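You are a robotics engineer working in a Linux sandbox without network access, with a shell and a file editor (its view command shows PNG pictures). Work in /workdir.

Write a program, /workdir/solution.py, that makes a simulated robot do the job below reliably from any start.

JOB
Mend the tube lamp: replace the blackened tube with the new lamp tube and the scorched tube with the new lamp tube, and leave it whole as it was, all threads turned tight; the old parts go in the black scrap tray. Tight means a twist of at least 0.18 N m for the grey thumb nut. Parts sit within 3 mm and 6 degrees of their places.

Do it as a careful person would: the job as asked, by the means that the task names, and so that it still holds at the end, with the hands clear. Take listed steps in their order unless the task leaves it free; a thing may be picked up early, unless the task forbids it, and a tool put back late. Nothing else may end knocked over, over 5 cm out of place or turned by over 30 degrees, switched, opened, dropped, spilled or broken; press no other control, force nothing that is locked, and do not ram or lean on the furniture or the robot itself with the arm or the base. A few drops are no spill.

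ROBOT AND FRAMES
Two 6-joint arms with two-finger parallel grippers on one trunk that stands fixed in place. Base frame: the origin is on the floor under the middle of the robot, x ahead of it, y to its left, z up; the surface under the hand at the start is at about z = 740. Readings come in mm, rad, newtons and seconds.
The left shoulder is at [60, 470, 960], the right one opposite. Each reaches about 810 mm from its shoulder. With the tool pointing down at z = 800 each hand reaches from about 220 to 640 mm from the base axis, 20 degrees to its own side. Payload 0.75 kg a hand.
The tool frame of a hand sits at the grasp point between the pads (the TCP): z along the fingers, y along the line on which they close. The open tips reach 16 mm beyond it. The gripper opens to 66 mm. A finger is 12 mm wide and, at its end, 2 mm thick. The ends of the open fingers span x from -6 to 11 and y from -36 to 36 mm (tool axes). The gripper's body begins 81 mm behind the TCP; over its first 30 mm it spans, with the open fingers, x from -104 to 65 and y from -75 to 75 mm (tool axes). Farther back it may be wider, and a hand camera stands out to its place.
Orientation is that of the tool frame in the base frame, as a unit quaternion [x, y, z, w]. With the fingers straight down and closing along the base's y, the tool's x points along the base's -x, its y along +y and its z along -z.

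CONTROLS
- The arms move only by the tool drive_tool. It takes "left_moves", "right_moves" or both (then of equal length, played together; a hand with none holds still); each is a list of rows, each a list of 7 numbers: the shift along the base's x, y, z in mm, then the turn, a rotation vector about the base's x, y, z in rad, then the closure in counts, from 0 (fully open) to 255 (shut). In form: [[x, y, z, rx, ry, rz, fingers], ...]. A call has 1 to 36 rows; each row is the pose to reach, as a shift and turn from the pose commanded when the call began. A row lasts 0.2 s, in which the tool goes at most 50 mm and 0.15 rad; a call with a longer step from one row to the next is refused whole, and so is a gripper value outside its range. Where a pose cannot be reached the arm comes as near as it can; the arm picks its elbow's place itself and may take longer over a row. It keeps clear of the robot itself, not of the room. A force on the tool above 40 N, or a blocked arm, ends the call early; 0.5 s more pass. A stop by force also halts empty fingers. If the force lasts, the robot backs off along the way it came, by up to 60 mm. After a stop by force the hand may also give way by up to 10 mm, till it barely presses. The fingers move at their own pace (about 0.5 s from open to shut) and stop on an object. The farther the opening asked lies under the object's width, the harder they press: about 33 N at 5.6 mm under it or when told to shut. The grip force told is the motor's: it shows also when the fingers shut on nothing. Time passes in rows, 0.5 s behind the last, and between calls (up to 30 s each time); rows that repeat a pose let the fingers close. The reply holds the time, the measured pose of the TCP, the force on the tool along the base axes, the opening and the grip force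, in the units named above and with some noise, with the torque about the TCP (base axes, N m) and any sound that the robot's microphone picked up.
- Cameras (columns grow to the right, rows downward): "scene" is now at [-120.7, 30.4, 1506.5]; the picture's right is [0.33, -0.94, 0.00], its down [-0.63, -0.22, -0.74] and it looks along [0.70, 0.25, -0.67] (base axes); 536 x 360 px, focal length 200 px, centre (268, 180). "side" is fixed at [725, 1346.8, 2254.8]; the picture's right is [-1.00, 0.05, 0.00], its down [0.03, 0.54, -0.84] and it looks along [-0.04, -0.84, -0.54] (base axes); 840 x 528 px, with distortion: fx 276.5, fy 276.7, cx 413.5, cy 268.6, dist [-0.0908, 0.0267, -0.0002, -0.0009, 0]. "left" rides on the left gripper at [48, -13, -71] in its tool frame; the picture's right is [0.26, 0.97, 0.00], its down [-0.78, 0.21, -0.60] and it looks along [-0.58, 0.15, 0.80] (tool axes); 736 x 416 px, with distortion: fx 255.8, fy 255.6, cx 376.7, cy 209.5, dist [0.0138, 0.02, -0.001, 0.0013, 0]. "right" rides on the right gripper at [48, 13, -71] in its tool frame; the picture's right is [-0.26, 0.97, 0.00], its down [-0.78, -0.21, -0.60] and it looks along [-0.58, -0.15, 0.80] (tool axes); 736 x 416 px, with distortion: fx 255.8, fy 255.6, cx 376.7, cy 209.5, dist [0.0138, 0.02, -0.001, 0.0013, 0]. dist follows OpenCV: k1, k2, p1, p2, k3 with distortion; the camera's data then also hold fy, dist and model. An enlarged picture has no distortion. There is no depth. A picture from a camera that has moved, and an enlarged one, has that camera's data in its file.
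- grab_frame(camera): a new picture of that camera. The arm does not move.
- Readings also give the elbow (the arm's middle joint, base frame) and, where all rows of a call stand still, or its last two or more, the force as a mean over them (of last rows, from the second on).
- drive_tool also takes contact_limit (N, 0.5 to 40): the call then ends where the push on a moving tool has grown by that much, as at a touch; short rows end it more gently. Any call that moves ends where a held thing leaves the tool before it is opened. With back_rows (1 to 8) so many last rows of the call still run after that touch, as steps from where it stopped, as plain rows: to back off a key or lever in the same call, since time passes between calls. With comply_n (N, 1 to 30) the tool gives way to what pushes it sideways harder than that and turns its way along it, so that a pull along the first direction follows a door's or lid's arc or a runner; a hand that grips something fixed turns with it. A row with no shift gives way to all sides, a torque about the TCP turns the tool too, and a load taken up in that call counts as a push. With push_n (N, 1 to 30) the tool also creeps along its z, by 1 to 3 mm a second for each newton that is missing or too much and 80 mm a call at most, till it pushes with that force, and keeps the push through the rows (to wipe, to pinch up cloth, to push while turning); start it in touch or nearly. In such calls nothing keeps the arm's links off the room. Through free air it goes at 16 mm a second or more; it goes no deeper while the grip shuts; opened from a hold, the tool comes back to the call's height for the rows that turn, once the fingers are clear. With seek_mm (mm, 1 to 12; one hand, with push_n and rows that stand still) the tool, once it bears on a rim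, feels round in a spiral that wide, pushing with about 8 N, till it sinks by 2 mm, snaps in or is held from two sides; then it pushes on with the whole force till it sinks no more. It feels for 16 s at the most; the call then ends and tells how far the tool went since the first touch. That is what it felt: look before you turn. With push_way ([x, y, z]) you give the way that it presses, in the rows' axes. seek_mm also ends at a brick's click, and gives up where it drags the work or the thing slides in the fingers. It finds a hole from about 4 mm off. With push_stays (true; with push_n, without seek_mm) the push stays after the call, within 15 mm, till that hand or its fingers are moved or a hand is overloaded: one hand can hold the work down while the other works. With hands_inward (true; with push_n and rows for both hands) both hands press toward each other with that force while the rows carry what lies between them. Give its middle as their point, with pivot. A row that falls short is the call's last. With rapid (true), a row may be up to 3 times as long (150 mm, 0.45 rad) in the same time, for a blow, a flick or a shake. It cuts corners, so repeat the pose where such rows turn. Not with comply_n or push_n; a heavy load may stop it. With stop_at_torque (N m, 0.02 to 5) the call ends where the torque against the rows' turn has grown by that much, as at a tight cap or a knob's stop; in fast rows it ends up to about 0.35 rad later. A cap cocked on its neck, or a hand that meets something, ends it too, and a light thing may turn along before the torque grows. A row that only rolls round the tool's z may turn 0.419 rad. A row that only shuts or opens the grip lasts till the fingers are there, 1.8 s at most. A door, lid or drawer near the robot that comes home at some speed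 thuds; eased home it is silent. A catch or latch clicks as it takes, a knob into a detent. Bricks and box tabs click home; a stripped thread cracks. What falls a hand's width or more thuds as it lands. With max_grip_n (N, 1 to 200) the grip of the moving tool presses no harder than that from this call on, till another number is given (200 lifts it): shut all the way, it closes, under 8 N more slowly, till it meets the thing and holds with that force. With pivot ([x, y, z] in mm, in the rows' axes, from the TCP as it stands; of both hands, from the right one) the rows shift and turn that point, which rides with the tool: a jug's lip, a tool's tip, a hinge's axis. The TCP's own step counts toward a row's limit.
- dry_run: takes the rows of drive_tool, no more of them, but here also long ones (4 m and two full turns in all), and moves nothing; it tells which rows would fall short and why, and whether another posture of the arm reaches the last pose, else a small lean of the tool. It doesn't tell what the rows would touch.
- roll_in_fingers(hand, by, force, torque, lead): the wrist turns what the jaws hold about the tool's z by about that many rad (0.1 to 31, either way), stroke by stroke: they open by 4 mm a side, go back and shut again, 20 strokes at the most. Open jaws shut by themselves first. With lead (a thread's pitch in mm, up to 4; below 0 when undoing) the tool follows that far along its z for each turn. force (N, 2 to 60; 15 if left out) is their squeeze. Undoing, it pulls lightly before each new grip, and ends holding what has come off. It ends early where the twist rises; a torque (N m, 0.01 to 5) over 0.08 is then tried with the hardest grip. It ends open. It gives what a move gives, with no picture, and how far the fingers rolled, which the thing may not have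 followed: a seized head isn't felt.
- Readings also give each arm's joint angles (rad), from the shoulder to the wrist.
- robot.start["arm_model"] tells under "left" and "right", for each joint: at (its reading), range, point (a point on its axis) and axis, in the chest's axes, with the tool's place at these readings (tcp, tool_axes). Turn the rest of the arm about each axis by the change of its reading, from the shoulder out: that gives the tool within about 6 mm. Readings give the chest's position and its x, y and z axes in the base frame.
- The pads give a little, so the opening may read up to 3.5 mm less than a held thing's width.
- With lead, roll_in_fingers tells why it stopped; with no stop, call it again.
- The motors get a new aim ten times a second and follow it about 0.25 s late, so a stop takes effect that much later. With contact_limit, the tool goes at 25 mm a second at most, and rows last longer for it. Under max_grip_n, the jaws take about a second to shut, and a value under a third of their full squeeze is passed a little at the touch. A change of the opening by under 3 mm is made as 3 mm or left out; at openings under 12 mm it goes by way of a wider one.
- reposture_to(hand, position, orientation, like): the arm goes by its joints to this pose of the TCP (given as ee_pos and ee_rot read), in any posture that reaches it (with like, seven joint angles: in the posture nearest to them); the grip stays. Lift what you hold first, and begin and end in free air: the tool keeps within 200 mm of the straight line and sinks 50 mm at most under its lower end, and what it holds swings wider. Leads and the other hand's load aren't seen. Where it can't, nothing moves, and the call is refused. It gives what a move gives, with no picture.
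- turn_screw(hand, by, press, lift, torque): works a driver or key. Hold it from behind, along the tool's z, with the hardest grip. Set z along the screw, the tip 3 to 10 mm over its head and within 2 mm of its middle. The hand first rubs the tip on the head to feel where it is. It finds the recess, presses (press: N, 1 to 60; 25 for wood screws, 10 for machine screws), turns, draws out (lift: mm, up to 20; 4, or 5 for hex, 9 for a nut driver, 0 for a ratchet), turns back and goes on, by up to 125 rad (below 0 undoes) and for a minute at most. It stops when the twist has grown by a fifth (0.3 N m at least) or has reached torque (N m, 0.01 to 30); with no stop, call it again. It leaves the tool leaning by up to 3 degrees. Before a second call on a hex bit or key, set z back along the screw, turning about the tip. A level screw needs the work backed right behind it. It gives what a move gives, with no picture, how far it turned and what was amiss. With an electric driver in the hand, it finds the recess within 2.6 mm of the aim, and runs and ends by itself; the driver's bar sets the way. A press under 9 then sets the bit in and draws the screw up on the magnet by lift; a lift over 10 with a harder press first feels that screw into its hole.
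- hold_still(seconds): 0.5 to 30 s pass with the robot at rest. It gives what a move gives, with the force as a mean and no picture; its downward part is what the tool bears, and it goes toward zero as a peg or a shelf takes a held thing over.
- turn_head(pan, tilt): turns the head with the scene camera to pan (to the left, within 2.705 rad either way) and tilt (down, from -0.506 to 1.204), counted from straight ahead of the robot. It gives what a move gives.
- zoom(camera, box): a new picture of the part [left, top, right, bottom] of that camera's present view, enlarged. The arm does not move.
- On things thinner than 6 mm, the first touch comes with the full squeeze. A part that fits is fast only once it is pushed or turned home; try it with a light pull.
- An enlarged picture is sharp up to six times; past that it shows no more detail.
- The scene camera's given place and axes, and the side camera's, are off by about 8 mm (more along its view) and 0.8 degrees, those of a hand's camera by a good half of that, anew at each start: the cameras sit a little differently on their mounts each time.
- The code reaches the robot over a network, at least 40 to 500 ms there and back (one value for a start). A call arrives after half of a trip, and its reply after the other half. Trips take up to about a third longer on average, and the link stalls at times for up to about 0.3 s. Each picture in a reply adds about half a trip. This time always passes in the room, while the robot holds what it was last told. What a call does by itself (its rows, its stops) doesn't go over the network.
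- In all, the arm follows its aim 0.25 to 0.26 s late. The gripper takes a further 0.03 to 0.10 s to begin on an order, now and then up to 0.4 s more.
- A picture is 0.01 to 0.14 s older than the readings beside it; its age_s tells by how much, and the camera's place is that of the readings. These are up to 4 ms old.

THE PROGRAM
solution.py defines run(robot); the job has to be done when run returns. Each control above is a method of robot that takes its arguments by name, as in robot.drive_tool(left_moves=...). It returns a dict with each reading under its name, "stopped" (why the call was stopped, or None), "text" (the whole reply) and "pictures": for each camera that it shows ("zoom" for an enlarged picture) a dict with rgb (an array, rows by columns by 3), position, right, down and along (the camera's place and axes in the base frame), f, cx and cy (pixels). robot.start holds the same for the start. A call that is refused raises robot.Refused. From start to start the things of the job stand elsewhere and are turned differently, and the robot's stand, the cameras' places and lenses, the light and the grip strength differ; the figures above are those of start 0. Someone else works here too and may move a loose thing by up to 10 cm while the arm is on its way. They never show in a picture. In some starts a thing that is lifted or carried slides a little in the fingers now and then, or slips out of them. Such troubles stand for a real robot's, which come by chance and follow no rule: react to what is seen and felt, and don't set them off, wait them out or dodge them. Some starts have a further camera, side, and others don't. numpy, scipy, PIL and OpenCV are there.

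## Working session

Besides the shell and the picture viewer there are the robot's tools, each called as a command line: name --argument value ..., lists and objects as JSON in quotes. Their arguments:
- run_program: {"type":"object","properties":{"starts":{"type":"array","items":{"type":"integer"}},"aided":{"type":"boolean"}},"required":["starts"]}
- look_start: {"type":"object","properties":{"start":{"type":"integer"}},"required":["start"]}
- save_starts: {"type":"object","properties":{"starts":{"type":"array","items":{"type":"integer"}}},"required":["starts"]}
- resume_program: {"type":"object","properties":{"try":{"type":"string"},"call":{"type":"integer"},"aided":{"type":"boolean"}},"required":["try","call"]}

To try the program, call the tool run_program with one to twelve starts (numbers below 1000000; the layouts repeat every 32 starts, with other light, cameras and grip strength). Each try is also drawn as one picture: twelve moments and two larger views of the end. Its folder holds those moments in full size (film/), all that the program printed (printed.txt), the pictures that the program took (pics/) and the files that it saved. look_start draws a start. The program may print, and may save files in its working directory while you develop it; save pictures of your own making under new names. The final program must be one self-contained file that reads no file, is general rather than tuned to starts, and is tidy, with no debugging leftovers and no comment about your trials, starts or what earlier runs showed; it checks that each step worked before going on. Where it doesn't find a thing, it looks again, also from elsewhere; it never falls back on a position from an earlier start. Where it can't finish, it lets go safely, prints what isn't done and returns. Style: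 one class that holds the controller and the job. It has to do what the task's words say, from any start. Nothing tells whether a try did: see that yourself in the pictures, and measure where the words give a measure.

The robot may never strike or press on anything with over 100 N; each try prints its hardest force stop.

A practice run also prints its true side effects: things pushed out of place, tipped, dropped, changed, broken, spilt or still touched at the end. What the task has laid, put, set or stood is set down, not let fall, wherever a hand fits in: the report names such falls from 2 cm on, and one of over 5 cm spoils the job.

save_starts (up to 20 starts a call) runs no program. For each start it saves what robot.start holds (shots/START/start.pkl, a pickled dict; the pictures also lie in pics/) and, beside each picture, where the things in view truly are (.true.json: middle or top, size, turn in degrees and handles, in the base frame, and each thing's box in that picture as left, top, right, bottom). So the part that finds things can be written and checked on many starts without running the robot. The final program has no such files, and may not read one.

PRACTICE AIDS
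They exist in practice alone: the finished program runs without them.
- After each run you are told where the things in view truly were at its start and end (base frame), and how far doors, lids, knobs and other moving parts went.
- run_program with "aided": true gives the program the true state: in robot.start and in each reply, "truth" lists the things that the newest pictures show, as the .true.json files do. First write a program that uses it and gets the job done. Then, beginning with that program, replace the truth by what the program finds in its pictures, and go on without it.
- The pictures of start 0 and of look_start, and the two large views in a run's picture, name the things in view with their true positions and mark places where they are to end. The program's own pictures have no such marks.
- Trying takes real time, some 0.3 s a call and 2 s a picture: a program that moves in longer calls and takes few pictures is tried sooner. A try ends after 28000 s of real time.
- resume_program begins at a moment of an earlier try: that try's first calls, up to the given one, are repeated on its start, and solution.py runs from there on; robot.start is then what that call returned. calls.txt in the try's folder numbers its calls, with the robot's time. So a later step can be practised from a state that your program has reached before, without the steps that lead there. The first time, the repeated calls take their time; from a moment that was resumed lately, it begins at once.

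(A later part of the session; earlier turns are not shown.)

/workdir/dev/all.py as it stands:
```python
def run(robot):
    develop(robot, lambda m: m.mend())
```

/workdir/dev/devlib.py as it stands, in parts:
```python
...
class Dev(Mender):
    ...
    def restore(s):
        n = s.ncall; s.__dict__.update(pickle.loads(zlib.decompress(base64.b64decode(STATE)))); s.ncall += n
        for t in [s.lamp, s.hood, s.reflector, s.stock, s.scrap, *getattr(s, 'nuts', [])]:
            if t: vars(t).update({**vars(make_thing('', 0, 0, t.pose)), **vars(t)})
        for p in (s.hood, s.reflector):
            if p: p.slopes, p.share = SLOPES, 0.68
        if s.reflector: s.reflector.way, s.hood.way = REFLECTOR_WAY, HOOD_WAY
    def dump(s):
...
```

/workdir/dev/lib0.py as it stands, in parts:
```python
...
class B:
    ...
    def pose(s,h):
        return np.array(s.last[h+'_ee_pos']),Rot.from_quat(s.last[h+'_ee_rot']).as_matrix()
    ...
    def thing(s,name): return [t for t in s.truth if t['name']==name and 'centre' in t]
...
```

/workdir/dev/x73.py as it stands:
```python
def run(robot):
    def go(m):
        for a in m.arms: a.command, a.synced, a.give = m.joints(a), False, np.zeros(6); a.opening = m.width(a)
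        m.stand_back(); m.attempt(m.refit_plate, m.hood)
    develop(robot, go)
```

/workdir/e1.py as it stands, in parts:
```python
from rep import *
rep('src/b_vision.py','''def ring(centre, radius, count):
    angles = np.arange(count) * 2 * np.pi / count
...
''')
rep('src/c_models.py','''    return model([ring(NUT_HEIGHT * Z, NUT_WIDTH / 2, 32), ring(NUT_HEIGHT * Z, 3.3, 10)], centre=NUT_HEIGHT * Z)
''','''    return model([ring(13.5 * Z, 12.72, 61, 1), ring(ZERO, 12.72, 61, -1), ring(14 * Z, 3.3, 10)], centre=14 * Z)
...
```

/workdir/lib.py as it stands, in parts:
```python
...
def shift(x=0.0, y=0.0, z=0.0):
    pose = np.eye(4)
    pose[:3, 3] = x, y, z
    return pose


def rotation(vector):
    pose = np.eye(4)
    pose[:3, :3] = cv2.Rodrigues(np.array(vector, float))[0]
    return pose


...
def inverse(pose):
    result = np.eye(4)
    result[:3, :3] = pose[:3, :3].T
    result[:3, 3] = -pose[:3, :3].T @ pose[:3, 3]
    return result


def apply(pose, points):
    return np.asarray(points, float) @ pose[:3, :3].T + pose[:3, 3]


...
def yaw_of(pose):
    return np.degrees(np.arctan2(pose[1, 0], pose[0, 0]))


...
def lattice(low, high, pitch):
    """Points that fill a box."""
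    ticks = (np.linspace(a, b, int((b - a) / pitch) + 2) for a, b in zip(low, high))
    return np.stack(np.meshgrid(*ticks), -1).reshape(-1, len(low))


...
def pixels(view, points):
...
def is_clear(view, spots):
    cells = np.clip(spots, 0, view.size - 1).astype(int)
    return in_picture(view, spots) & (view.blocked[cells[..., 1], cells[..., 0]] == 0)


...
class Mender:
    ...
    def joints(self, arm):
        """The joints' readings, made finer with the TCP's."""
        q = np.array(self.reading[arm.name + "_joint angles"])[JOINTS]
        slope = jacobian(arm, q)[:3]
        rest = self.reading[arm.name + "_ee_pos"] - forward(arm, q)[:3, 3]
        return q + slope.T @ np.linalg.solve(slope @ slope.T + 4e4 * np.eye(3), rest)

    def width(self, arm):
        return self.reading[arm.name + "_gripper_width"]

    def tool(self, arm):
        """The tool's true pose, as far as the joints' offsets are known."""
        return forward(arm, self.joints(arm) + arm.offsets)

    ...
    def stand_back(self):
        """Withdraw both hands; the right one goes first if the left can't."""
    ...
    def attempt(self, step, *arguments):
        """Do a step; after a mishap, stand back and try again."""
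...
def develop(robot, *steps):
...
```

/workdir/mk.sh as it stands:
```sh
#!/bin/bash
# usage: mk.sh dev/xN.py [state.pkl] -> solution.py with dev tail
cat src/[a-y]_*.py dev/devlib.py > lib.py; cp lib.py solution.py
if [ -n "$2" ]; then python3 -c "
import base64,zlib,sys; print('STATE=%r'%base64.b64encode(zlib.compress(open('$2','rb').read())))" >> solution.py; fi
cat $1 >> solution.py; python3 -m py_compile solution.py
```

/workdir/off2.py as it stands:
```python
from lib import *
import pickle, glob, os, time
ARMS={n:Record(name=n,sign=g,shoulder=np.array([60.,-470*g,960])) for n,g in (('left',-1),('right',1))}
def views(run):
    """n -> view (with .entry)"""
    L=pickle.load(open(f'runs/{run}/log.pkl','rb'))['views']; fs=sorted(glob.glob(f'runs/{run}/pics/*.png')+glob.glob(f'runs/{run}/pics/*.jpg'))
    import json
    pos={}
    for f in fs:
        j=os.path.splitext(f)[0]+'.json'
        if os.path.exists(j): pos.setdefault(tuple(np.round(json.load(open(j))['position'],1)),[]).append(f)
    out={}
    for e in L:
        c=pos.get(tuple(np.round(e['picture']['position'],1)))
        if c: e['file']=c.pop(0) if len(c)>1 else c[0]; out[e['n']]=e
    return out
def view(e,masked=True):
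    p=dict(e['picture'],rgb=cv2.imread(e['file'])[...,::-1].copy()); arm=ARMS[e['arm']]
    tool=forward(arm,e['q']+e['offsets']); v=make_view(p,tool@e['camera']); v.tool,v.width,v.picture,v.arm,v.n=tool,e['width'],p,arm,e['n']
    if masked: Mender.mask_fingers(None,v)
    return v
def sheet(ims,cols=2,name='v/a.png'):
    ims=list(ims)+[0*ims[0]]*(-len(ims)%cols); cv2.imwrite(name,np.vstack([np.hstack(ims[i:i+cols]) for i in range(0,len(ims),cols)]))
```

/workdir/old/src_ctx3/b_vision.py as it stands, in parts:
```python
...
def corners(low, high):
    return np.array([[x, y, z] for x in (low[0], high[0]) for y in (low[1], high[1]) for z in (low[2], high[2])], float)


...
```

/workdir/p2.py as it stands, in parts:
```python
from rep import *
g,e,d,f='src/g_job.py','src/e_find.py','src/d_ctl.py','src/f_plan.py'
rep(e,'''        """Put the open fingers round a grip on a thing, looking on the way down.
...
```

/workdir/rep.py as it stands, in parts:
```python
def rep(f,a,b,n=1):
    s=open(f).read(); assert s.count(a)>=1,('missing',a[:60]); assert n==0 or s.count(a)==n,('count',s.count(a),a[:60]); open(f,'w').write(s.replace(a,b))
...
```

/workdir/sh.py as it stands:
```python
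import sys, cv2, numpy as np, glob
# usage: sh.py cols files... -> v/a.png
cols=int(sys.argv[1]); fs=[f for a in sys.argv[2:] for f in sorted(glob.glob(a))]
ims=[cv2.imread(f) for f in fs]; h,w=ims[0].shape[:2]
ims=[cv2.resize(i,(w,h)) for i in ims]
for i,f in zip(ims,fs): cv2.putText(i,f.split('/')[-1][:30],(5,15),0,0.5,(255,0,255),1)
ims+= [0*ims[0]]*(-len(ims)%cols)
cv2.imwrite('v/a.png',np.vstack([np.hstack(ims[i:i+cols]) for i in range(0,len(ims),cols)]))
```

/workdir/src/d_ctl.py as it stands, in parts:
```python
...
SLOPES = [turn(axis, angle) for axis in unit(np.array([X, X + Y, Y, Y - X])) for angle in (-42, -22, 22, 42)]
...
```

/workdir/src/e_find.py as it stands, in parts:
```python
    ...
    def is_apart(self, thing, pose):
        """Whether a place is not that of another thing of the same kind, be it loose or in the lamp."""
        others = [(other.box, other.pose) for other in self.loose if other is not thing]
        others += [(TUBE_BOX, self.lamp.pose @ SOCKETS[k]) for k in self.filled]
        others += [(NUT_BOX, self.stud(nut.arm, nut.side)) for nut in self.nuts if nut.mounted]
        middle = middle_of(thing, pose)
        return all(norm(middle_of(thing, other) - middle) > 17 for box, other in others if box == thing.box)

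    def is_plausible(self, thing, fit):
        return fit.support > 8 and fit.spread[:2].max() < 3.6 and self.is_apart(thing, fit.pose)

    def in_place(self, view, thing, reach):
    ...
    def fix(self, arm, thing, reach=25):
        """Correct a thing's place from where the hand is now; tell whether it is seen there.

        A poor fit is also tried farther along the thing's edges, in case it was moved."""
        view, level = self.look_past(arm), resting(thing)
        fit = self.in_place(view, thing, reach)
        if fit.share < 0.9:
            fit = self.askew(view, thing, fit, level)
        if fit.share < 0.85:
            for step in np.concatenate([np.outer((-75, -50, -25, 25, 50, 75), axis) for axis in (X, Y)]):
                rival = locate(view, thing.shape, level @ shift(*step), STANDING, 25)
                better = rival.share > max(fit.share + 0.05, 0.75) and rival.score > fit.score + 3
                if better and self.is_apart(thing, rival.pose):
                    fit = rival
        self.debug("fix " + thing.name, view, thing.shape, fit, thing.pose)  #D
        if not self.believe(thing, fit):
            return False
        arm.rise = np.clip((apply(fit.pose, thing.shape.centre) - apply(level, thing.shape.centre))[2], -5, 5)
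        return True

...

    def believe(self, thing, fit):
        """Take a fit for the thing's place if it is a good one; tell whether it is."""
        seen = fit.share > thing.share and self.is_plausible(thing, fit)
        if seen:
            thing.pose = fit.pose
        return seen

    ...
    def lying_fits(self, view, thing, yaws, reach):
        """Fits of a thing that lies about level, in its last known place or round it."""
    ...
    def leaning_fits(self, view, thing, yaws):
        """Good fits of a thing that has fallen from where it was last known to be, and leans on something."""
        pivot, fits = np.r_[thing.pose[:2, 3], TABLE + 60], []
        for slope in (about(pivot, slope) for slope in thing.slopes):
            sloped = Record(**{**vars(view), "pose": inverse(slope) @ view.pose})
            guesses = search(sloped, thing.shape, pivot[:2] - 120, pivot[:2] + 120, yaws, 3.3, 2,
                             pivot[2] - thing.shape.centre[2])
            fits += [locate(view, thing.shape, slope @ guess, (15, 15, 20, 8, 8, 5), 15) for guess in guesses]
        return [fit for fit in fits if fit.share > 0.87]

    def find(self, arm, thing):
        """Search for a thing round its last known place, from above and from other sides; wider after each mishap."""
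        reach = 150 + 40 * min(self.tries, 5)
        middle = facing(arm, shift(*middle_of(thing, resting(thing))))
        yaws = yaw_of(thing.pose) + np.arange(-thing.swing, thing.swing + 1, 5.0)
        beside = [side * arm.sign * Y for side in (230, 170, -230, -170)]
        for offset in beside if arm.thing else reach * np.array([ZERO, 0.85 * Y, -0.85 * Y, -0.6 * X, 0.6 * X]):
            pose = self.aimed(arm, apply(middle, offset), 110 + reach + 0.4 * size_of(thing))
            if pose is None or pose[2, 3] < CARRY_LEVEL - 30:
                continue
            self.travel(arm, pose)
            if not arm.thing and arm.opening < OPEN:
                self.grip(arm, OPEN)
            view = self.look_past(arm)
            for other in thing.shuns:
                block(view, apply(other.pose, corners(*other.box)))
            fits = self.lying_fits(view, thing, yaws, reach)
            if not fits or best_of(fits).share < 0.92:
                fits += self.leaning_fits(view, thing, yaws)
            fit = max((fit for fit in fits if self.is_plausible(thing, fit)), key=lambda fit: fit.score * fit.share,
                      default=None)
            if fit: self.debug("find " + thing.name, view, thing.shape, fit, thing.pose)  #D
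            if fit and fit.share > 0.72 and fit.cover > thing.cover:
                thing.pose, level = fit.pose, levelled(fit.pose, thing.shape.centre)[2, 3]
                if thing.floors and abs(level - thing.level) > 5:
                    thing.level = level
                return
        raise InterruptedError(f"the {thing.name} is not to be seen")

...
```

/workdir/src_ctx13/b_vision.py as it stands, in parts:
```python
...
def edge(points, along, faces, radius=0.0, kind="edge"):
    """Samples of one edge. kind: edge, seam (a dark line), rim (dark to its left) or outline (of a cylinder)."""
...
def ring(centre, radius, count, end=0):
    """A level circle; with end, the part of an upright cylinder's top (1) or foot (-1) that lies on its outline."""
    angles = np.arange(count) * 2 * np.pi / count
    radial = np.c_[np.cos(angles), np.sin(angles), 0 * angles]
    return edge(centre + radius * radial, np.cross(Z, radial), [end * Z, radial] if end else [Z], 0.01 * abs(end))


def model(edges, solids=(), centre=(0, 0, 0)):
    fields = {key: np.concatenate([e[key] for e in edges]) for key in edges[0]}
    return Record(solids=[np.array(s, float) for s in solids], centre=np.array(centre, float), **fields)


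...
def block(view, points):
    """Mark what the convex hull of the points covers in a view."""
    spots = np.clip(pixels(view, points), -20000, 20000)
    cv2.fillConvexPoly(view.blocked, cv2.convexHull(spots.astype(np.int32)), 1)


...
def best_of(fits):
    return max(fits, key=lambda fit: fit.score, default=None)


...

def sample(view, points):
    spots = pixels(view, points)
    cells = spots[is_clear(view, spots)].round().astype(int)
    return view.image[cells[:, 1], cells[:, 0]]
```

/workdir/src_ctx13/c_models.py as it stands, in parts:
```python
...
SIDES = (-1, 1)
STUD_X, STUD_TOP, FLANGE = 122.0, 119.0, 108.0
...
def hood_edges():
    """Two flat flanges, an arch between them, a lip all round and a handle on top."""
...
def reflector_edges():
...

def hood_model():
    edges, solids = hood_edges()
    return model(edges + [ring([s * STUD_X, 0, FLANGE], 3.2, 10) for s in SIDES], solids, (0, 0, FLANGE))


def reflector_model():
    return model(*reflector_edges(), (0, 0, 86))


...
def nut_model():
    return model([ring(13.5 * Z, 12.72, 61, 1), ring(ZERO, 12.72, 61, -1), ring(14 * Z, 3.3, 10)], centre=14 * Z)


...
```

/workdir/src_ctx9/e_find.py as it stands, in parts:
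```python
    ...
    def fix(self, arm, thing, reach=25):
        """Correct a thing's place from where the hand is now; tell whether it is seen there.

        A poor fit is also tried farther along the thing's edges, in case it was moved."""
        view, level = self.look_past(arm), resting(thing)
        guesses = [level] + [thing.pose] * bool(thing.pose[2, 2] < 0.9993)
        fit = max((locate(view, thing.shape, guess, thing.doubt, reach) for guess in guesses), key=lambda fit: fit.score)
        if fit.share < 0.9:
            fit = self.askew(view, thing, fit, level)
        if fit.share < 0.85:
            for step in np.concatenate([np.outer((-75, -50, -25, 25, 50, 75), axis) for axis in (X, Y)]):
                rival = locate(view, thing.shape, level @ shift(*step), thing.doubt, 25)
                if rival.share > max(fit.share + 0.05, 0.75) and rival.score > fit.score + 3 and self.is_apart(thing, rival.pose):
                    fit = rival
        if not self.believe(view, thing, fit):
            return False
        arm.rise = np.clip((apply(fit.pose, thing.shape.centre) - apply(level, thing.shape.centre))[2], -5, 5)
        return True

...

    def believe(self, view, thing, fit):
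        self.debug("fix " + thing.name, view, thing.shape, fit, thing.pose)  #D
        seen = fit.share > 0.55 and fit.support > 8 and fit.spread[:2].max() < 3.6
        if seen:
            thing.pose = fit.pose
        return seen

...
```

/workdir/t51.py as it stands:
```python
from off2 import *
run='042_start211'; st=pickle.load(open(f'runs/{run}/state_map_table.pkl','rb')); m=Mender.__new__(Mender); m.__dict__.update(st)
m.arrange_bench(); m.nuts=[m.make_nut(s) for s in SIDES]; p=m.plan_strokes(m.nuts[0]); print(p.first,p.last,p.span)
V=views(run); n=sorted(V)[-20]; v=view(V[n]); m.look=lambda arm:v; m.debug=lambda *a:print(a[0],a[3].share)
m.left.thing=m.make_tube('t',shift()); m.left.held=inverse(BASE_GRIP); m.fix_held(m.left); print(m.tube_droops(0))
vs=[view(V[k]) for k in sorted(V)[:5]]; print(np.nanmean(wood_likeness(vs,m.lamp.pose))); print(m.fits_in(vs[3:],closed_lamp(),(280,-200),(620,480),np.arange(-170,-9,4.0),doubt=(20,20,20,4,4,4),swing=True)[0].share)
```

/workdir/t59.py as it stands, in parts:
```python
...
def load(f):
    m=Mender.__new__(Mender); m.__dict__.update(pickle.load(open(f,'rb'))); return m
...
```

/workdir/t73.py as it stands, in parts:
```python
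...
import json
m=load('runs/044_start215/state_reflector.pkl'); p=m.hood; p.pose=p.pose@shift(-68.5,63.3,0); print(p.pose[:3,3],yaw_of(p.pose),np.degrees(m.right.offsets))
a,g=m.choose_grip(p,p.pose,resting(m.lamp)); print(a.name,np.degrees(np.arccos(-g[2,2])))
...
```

```bash
cd /workdir; grep -vE "gap" runs/048_start215/out.txt | cut -c1-170 | head -60
```

```text
  [580] r fix lamp share 0.94 sup 213 sc 142 cov 0.39 sp 0.4 moved [-0.2 -0.1 -1.4] [ 0.  -0.4 -0.1]
  [583] r fix hood share 0.33 sup 36 sc -11 cov 0.15 sp 3.9 moved [ -2.9 -10.5  -2.9] [-0.  12.9 -0.7]
  [586] r find hood share 0.67 sup 129 sc 60 cov 0.73 sp 0.7 moved [-68.  63.   0.] [-0.1 -0.9 -0.4]
  [588] r find hood share 0.70 sup 118 sc 59 cov 0.61 sp 1.2 moved [-68.7  61.8   1.4] [-0.5 -1.  -0.2]
  [590] r find hood share 0.82 sup 118 sc 74 cov 0.67 sp 0.7 moved [-68.4  63.9  -0.4] [-0.1 -0.9 -0.3]
  [593] r fix hood share 0.91 sup 97 sc 63 cov 0.42 sp 1.1 moved [ 0.3 -1.3 -1.2] [ 0.4  0.1 -0.1]
  [595] r fix hood share 0.86 sup 92 sc 55 cov 0.44 sp 1.1 moved [-0.9 -0.1 -0.4] [-0.4 -0.4  0.2]
  [597] r fix hood share 0.91 sup 60 sc 42 cov 0.30 sp 2.8 moved [-1.4  0.5  0.8] [-0.1  0.2 -0. ]
[598] r closed in t=1355 p=[ 1.3  0.3 -0.7] F=[-12.3   0.2   2.9] Tz=-0.12 w=37.0 f=0.1
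[599] r grasped hood t=1356 p=[  9.6  -1.5 139. ] F=[-8.6  0.4  4.1] Tz=0.01 w=18.9 f=33.0
      loose 35.7 0.88 tight 27.2 0.88
  [601] r held hood share 0.88 sup 56 sc 36 cov 0.29 sp 3.1 moved [-1.6 -0.5  1.5] [-2.6  0.1  0.2]
Trying again: the hood needs a better grip
      loose 32.5 0.84 tight 27.0 0.83
  [608] r held hood share 0.84 sup 53 sc 32 cov 0.27 sp 3.0 moved [-0.1 -0.5 -0. ] [-2.2 -0.1  0.1]
[610] r down 1 t=1377 p=[ 1.7 -1.6  0.1] F=[-6.5 -1.5  5. ] Tz=-0.01 w=17.8 f=33.2
[611] r down 4 t=1378 p=[ 1.5 -1.9  0.5] F=[-6.4 -1.7  6.8] Tz=0.0 w=17.8 f=32.9
  [618] r fix lamp share 0.94 sup 210 sc 140 cov 0.38 sp 0.4 moved [ 0.   0.2 -0.1] [-0.  -0.1 -0. ]
  [621] r fix hood share 0.93 sup 102 sc 69 cov 0.42 sp 0.8 moved [ 3.5 -0.  -0.4] [ 0.7 -0.1  0.4]
  [623] r fix hood share 0.98 sup 93 sc 61 cov 0.38 sp 0.7 moved [ 0.4 -0.2 -0.1] [ 0.1 -0.1 -0.1]
  [625] r fix hood share 0.86 sup 62 sc 40 cov 0.28 sp 1.2 moved [ 0.2 -0.4 -0.2] [0.  0.1 0.1]
[626] r closed in t=1414 p=[-1.   0.9  0.6] F=[-10.3  -1.    2.6] Tz=0.03 w=36.6 f=0.0
[627] r grasped hood t=1415 p=[  0.9  -0.  137.4] F=[-0.1 -0.4  1.4] Tz=0.07 w=17.4 f=32.8
  [629] r held hood share 0.86 sup 48 sc 31 cov 0.22 sp 1.0 moved [-0.5 -0.2  0.4] [-0.1  0.2 -0.2]
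  [631] r held hood share 0.89 sup 50 sc 34 cov 0.23 sp 1.0 moved [-0.  -0.3 -0. ] [-0.   0.  -0.2]
[636] r lead [ 0.6  0.1 37.7] t=1433 p=[  1.9   0.2 174.8] F=[ 2.4  3.7 -5.4] Tz=0.0 w=17.4 f=32.7
[637] r way [ 1.   0.3 21.2] [ 0.2 -0.2  0. ] short -2.8 t=1435 p=[  2.1   0.4 158.3] F=[0.5 0.3 1.6] Tz=0.02 w=17.4 f=32.5
[638] r way [ 0.7 -0.3 10.8] [-0.1 -0.3  0.1] short -3.1 t=1437 p=[  1.8   0.  148. ] F=[1.5 0.7 1.8] Tz=0.0 w=17.4 f=32.9
[639] r way [-0.6 -0.5 -0.3] [-0.2  0.3  0.2] short 2.7 t=1439 p=[  1.   -0.  136.8] F=[3.  3.8 6.1] Tz=-0.04 w=17.4 f=32.4
   sits [-1.  -0.5 -0.1] [ 0.3 -0.2 -0.2] [2.  1.2 0.8] [0.7 0.1 0.2] 1.00 30 0.88
   TRUTH sits ([467.0, 53.0, 799.0], -132.0) [([-1.0, -33.0, 52.0], -132.0, 0)]
ALL DONE
```

```bash
cd /workdir && cat > t74.py <<'E'
from off2 import *
L=pickle.load(open('runs/044_start210/log.pkl','rb'))['views']; e=[e for e in L if e['n']==601][0]
open('dev/x74.py','w').write('''def run(robot):
    def go(m):
        for a in m.arms: a.command, a.synced, a.give = m.joints(a), False, np.zeros(6); a.opening = m.width(a)
        m.reflector.pose = m.tool(m.right) @ np.array(%r); m.reflector.level = %r
        m.stand_back(); m.attempt(m.refit_plate, m.reflector)
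    develop(robot, go)
''' % (e['held'].tolist(), 740-88.5+52))
E
./py t74.py; ./mk.sh dev/x74.py runs/044_start210/state_change_tubes.pkl
```

```text
(no output)
```

resume_program --try "044_start210" --call 602 --aided true

```text
start 210: the program ran to its end; ended at 1921 s after 169 calls; force stops 0; side effects: none; picture: runs/049_start210/film.png
truly, at the start (base frame, mm): tube lamp middle [439.0, 211.0, 799.0], turned -106.0 degrees; lamp hood middle [407.0, 220.0, 851.0], turned -106.0 degrees; lamp tube middle [458.0, 531.0, 762.0], turned -94.0 degrees; lamp tube middle [454.0, 473.0, 762.0], turned -94.0 degrees; grey thumb nut middle [441.0, 338.0, 855.0], turned -106.0 degrees; grey thumb nut middle [374.0, 103.0, 855.0], turned -106.0 degrees; black scrap tray top [393.0, -259.0, 744.0], turned -107.0 degrees; black scrap tray middle [393.0, -259.0, 755.0], turned -107.0 degrees; blue tube tray middle [459.0, 502.0, 752.0], turned -94.0 degrees
truly, at the end (base frame, mm): tube lamp middle [397.0, 119.0, 799.0], turned -101.0 degrees; lamp reflector middle [470.0, -99.0, 809.0], turned -100.0 degrees; lamp hood middle [638.0, -312.0, 763.0], turned -100.0 degrees; lamp tube middle [400.0, 195.0, 806.0], turned -101.0 degrees; lamp tube middle [391.0, 146.0, 806.0], turned -101.0 degrees; lamp tube middle [381.0, 97.0, 806.0], turned -101.0 degrees; lamp tube middle [371.0, 48.0, 806.0], turned -101.0 degrees; grey thumb nut middle [427.0, 629.0, 747.0], turned -40.0 degrees; grey thumb nut middle [508.0, 368.0, 747.0], turned -86.0 degrees; blackened tube middle [400.0, -235.0, 753.0], turned -107.0 degrees; scorched tube middle [388.0, -282.0, 753.0], turned -107.0 degrees; black scrap tray top [393.0, -259.0, 744.0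], turned -107.0 degrees; blue tube tray middle [459.0, 502.0, 752.0], turned -94.0 degrees
truly, parts that move: pink mailer left inner wall turns from 90 (shut) to 0 (open) degrees: 0 at the start, 0 to 0 on the way, 0 at the end
```

```bash
cd /workdir; grep -vE "gap| way " runs/049_start210/out.txt | cut -c1-170 | head -60
```

```text
  [513] r fix lamp share 0.90 sup 303 sc 210 cov 0.38 sp 0.2 moved [ 0.8 -0.2 -0.1] [ 0.2 -0.1 -0.1]
  [516] r fix reflector share 0.66 sup 53 sc 18 cov 0.28 sp 1.3 moved [   4.9   22.6 -115.8] [10.9  1.3 -9.6]
  [519] r find reflector share 0.93 sup 84 sc 60 cov 0.50 sp 0.4 moved [-113.6 -127.9  -54.2] [2.5 3.8 1.6]
  [522] r fix reflector share 0.70 sup 73 sc 38 cov 0.39 sp 0.3 moved [ 5.2  3.6 -1.1] [ 0.5  0.7 -0.2]
  [524] r fix reflector share 0.60 sup 71 sc 28 cov 0.33 sp 0.3 moved [-1.2  8.6 -3.6] [-5.6 -0.1  0.1]
Trying again: the reflector has gone from its place
  [536] r fix reflector share 0.83 sup 48 sc 32 cov 0.25 sp 0.3 moved [-71.    0.6   1.1] [-0.1 -0.3  0.3]
  [538] r fix reflector share 0.75 sup 58 sc 33 cov 0.29 sp 0.2 moved [-6.8  1.6 -4.1] [-0.2  0.3 -0.2]
  [540] r fix reflector share 0.58 sup 50 sc 19 cov 0.27 sp 0.2 moved [-4.9  0.8 -2.3] [3.9 6.3 3.3]
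Trying again: the reflector has gone from its place
  [552] r fix reflector share 0.84 sup 67 sc 39 cov 0.34 sp 0.4 moved [63.2 -1.2  2.3] [ 0.3 -0.2 -0.2]
  [554] r fix reflector share 0.69 sup 71 sc 36 cov 0.38 sp 0.4 moved [1.9 2.2 3. ] [ 4.9 -0.2  0. ]
  [556] r fix reflector share 0.74 sup 70 sc 37 cov 0.36 sp 0.2 moved [ 2.8 -8.2 -7.4] [ 0.7  0.6 -0.1]
Trying again: the reflector has gone from its place
  [567] r fix reflector share 0.69 sup 77 sc 41 cov 0.38 sp 0.4 moved [0.6 3.6 5.7] [-6.  -0.2  0.2]
  [569] r fix reflector share 0.67 sup 65 sc 28 cov 0.34 sp 0.3 moved [ 1.9 -2.5 -6.2] [ 5.7 -0.1 -0.1]
Trying again: the reflector has gone from its place
  [580] r fix reflector share 0.76 sup 82 sc 46 cov 0.52 sp 0.3 moved [-79.7   1.7   0.2] [0.3 0.3 0.1]
  [582] r fix reflector share 0.82 sup 69 sc 43 cov 0.34 sp 0.4 moved [74.   0.1 -0.4] [-0.1 -0.7 -0.2]
  [584] r fix reflector share 0.68 sup 70 sc 35 cov 0.37 sp 0.5 moved [1.4 1.9 2.4] [5.9 0.  0. ]
  [587] r find reflector share 0.81 sup 64 sc 39 cov 0.76 sp 1.4 moved [-40.2  -9.4 -66.7] [0.3 1.4 0.1]
Trying again: the reflector is not where it seemed to be
  [598] r fix reflector share 0.57 sup 63 sc 20 cov 0.30 sp 0.4 moved [ 2.8 11.7  0.8] [-0.7 -1.2 -0.1]
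  [601] r find reflector share 0.85 sup 68 sc 45 cov 0.78 sp 1.4 moved [-1.3  8.7 -1.5] [-2.4  0.5  0.6]
  [604] r fix reflector share 0.61 sup 59 sc 20 cov 0.31 sp 0.5 moved [-11.1  -0.9   2. ] [1.8 4.9 3.7]
  [607] r find reflector share 0.87 sup 70 sc 46 cov 0.80 sp 1.4 moved [0.7 0.5 0.4] [ 0.3  0.  -0.1]
  [610] r fix reflector share 0.52 sup 59 sc 18 cov 0.32 sp 0.6 moved [  2.5  -2.9 -10.4] [  1.2 -16.8   0.6]
  [613] r find reflector share 0.84 sup 69 sc 45 cov 0.76 sp 1.0 moved [ 0.2 -0.8 -0.9] [-0.1  0.1 -0.1]
Trying again: the reflector is not where it seemed to be
  [624] r fix reflector share 0.51 sup 50 sc 13 cov 0.26 sp 0.5 moved [-0.9  2.1 -0.9] [ 2.1 -1.2 -0.5]
  [627] r find reflector share 0.83 sup 67 sc 45 cov 0.75 sp 1.1 moved [-0.6  0.5 -0.5] [-0.1  0.1  0. ]
  [630] r fix reflector share 0.57 sup 55 sc 14 cov 0.29 sp 0.5 moved [0.  2.  0.1] [ 1.5 -1.2 -0.6]
  [633] r find reflector share 0.82 sup 68 sc 44 cov 0.77 sp 1.0 moved [-0.4 -0.4 -0.2] [-0.1  0.1  0.2]
  [636] r fix reflector share 0.61 sup 53 sc 18 cov 0.27 sp 0.4 moved [-2.4 -3.  -1.9] [ 2.7 13.1 -0.1]
  [639] r find reflector share 0.84 sup 68 sc 45 cov 0.77 sp 1.0 moved [ 0.5  0.4 -0.4] [-0.   0.1 -0.1]
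Trying again: the reflector is not where it seemed to be
  [650] r fix reflector share 0.51 sup 50 sc 14 cov 0.26 sp 0.5 moved [3.8 3.7 4.4] [ 2.3 -2.  -0.7]
  [653] r find reflector share 0.82 sup 68 sc 44 cov 0.75 sp 1.3 moved [0.1 0.  2. ] [ 0.4 -0.3 -0.1]
  [656] r fix reflector share 0.54 sup 62 sc 18 cov 0.35 sp 0.6 moved [ 3.2 -1.6 -9.5] [  1.1 -16.8   0.3]
  [659] r find reflector share 0.84 sup 70 sc 45 cov 0.78 sp 1.0 moved [-0.4 -0.3 -0.3] [-0.1  0.1 -0. ]
  [662] r fix reflector share 0.59 sup 66 sc 22 cov 0.36 sp 0.6 moved [  3.1  -2.8 -10. ] [  1.8 -16.9  -0.4]
  [665] r find reflector share 0.83 sup 69 sc 45 cov 0.76 sp 1.3 moved [ 2.1 -7.2  2.9] [ 2.3 -0.7 -0.6]
Trying again: the reflector is not where it seemed to be
Traceback (most recent call last):
  File "solution.py", line 2304, in develop
    step(m) if callable(step) else (getattr(m, step)(), m.checkpoint(step))
    ~~~~^^^
  File "solution.py", line 2313, in go
    m.stand_back(); m.attempt(m.refit_plate, m.reflector)
                    ~~~~~~~~~^^^^^^^^^^^^^^^^^^^^^^^^^^^^
  File "solution.py", line 2178, in attempt
    raise RuntimeError("a step failed again and again")
RuntimeError: a step failed again and again
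```

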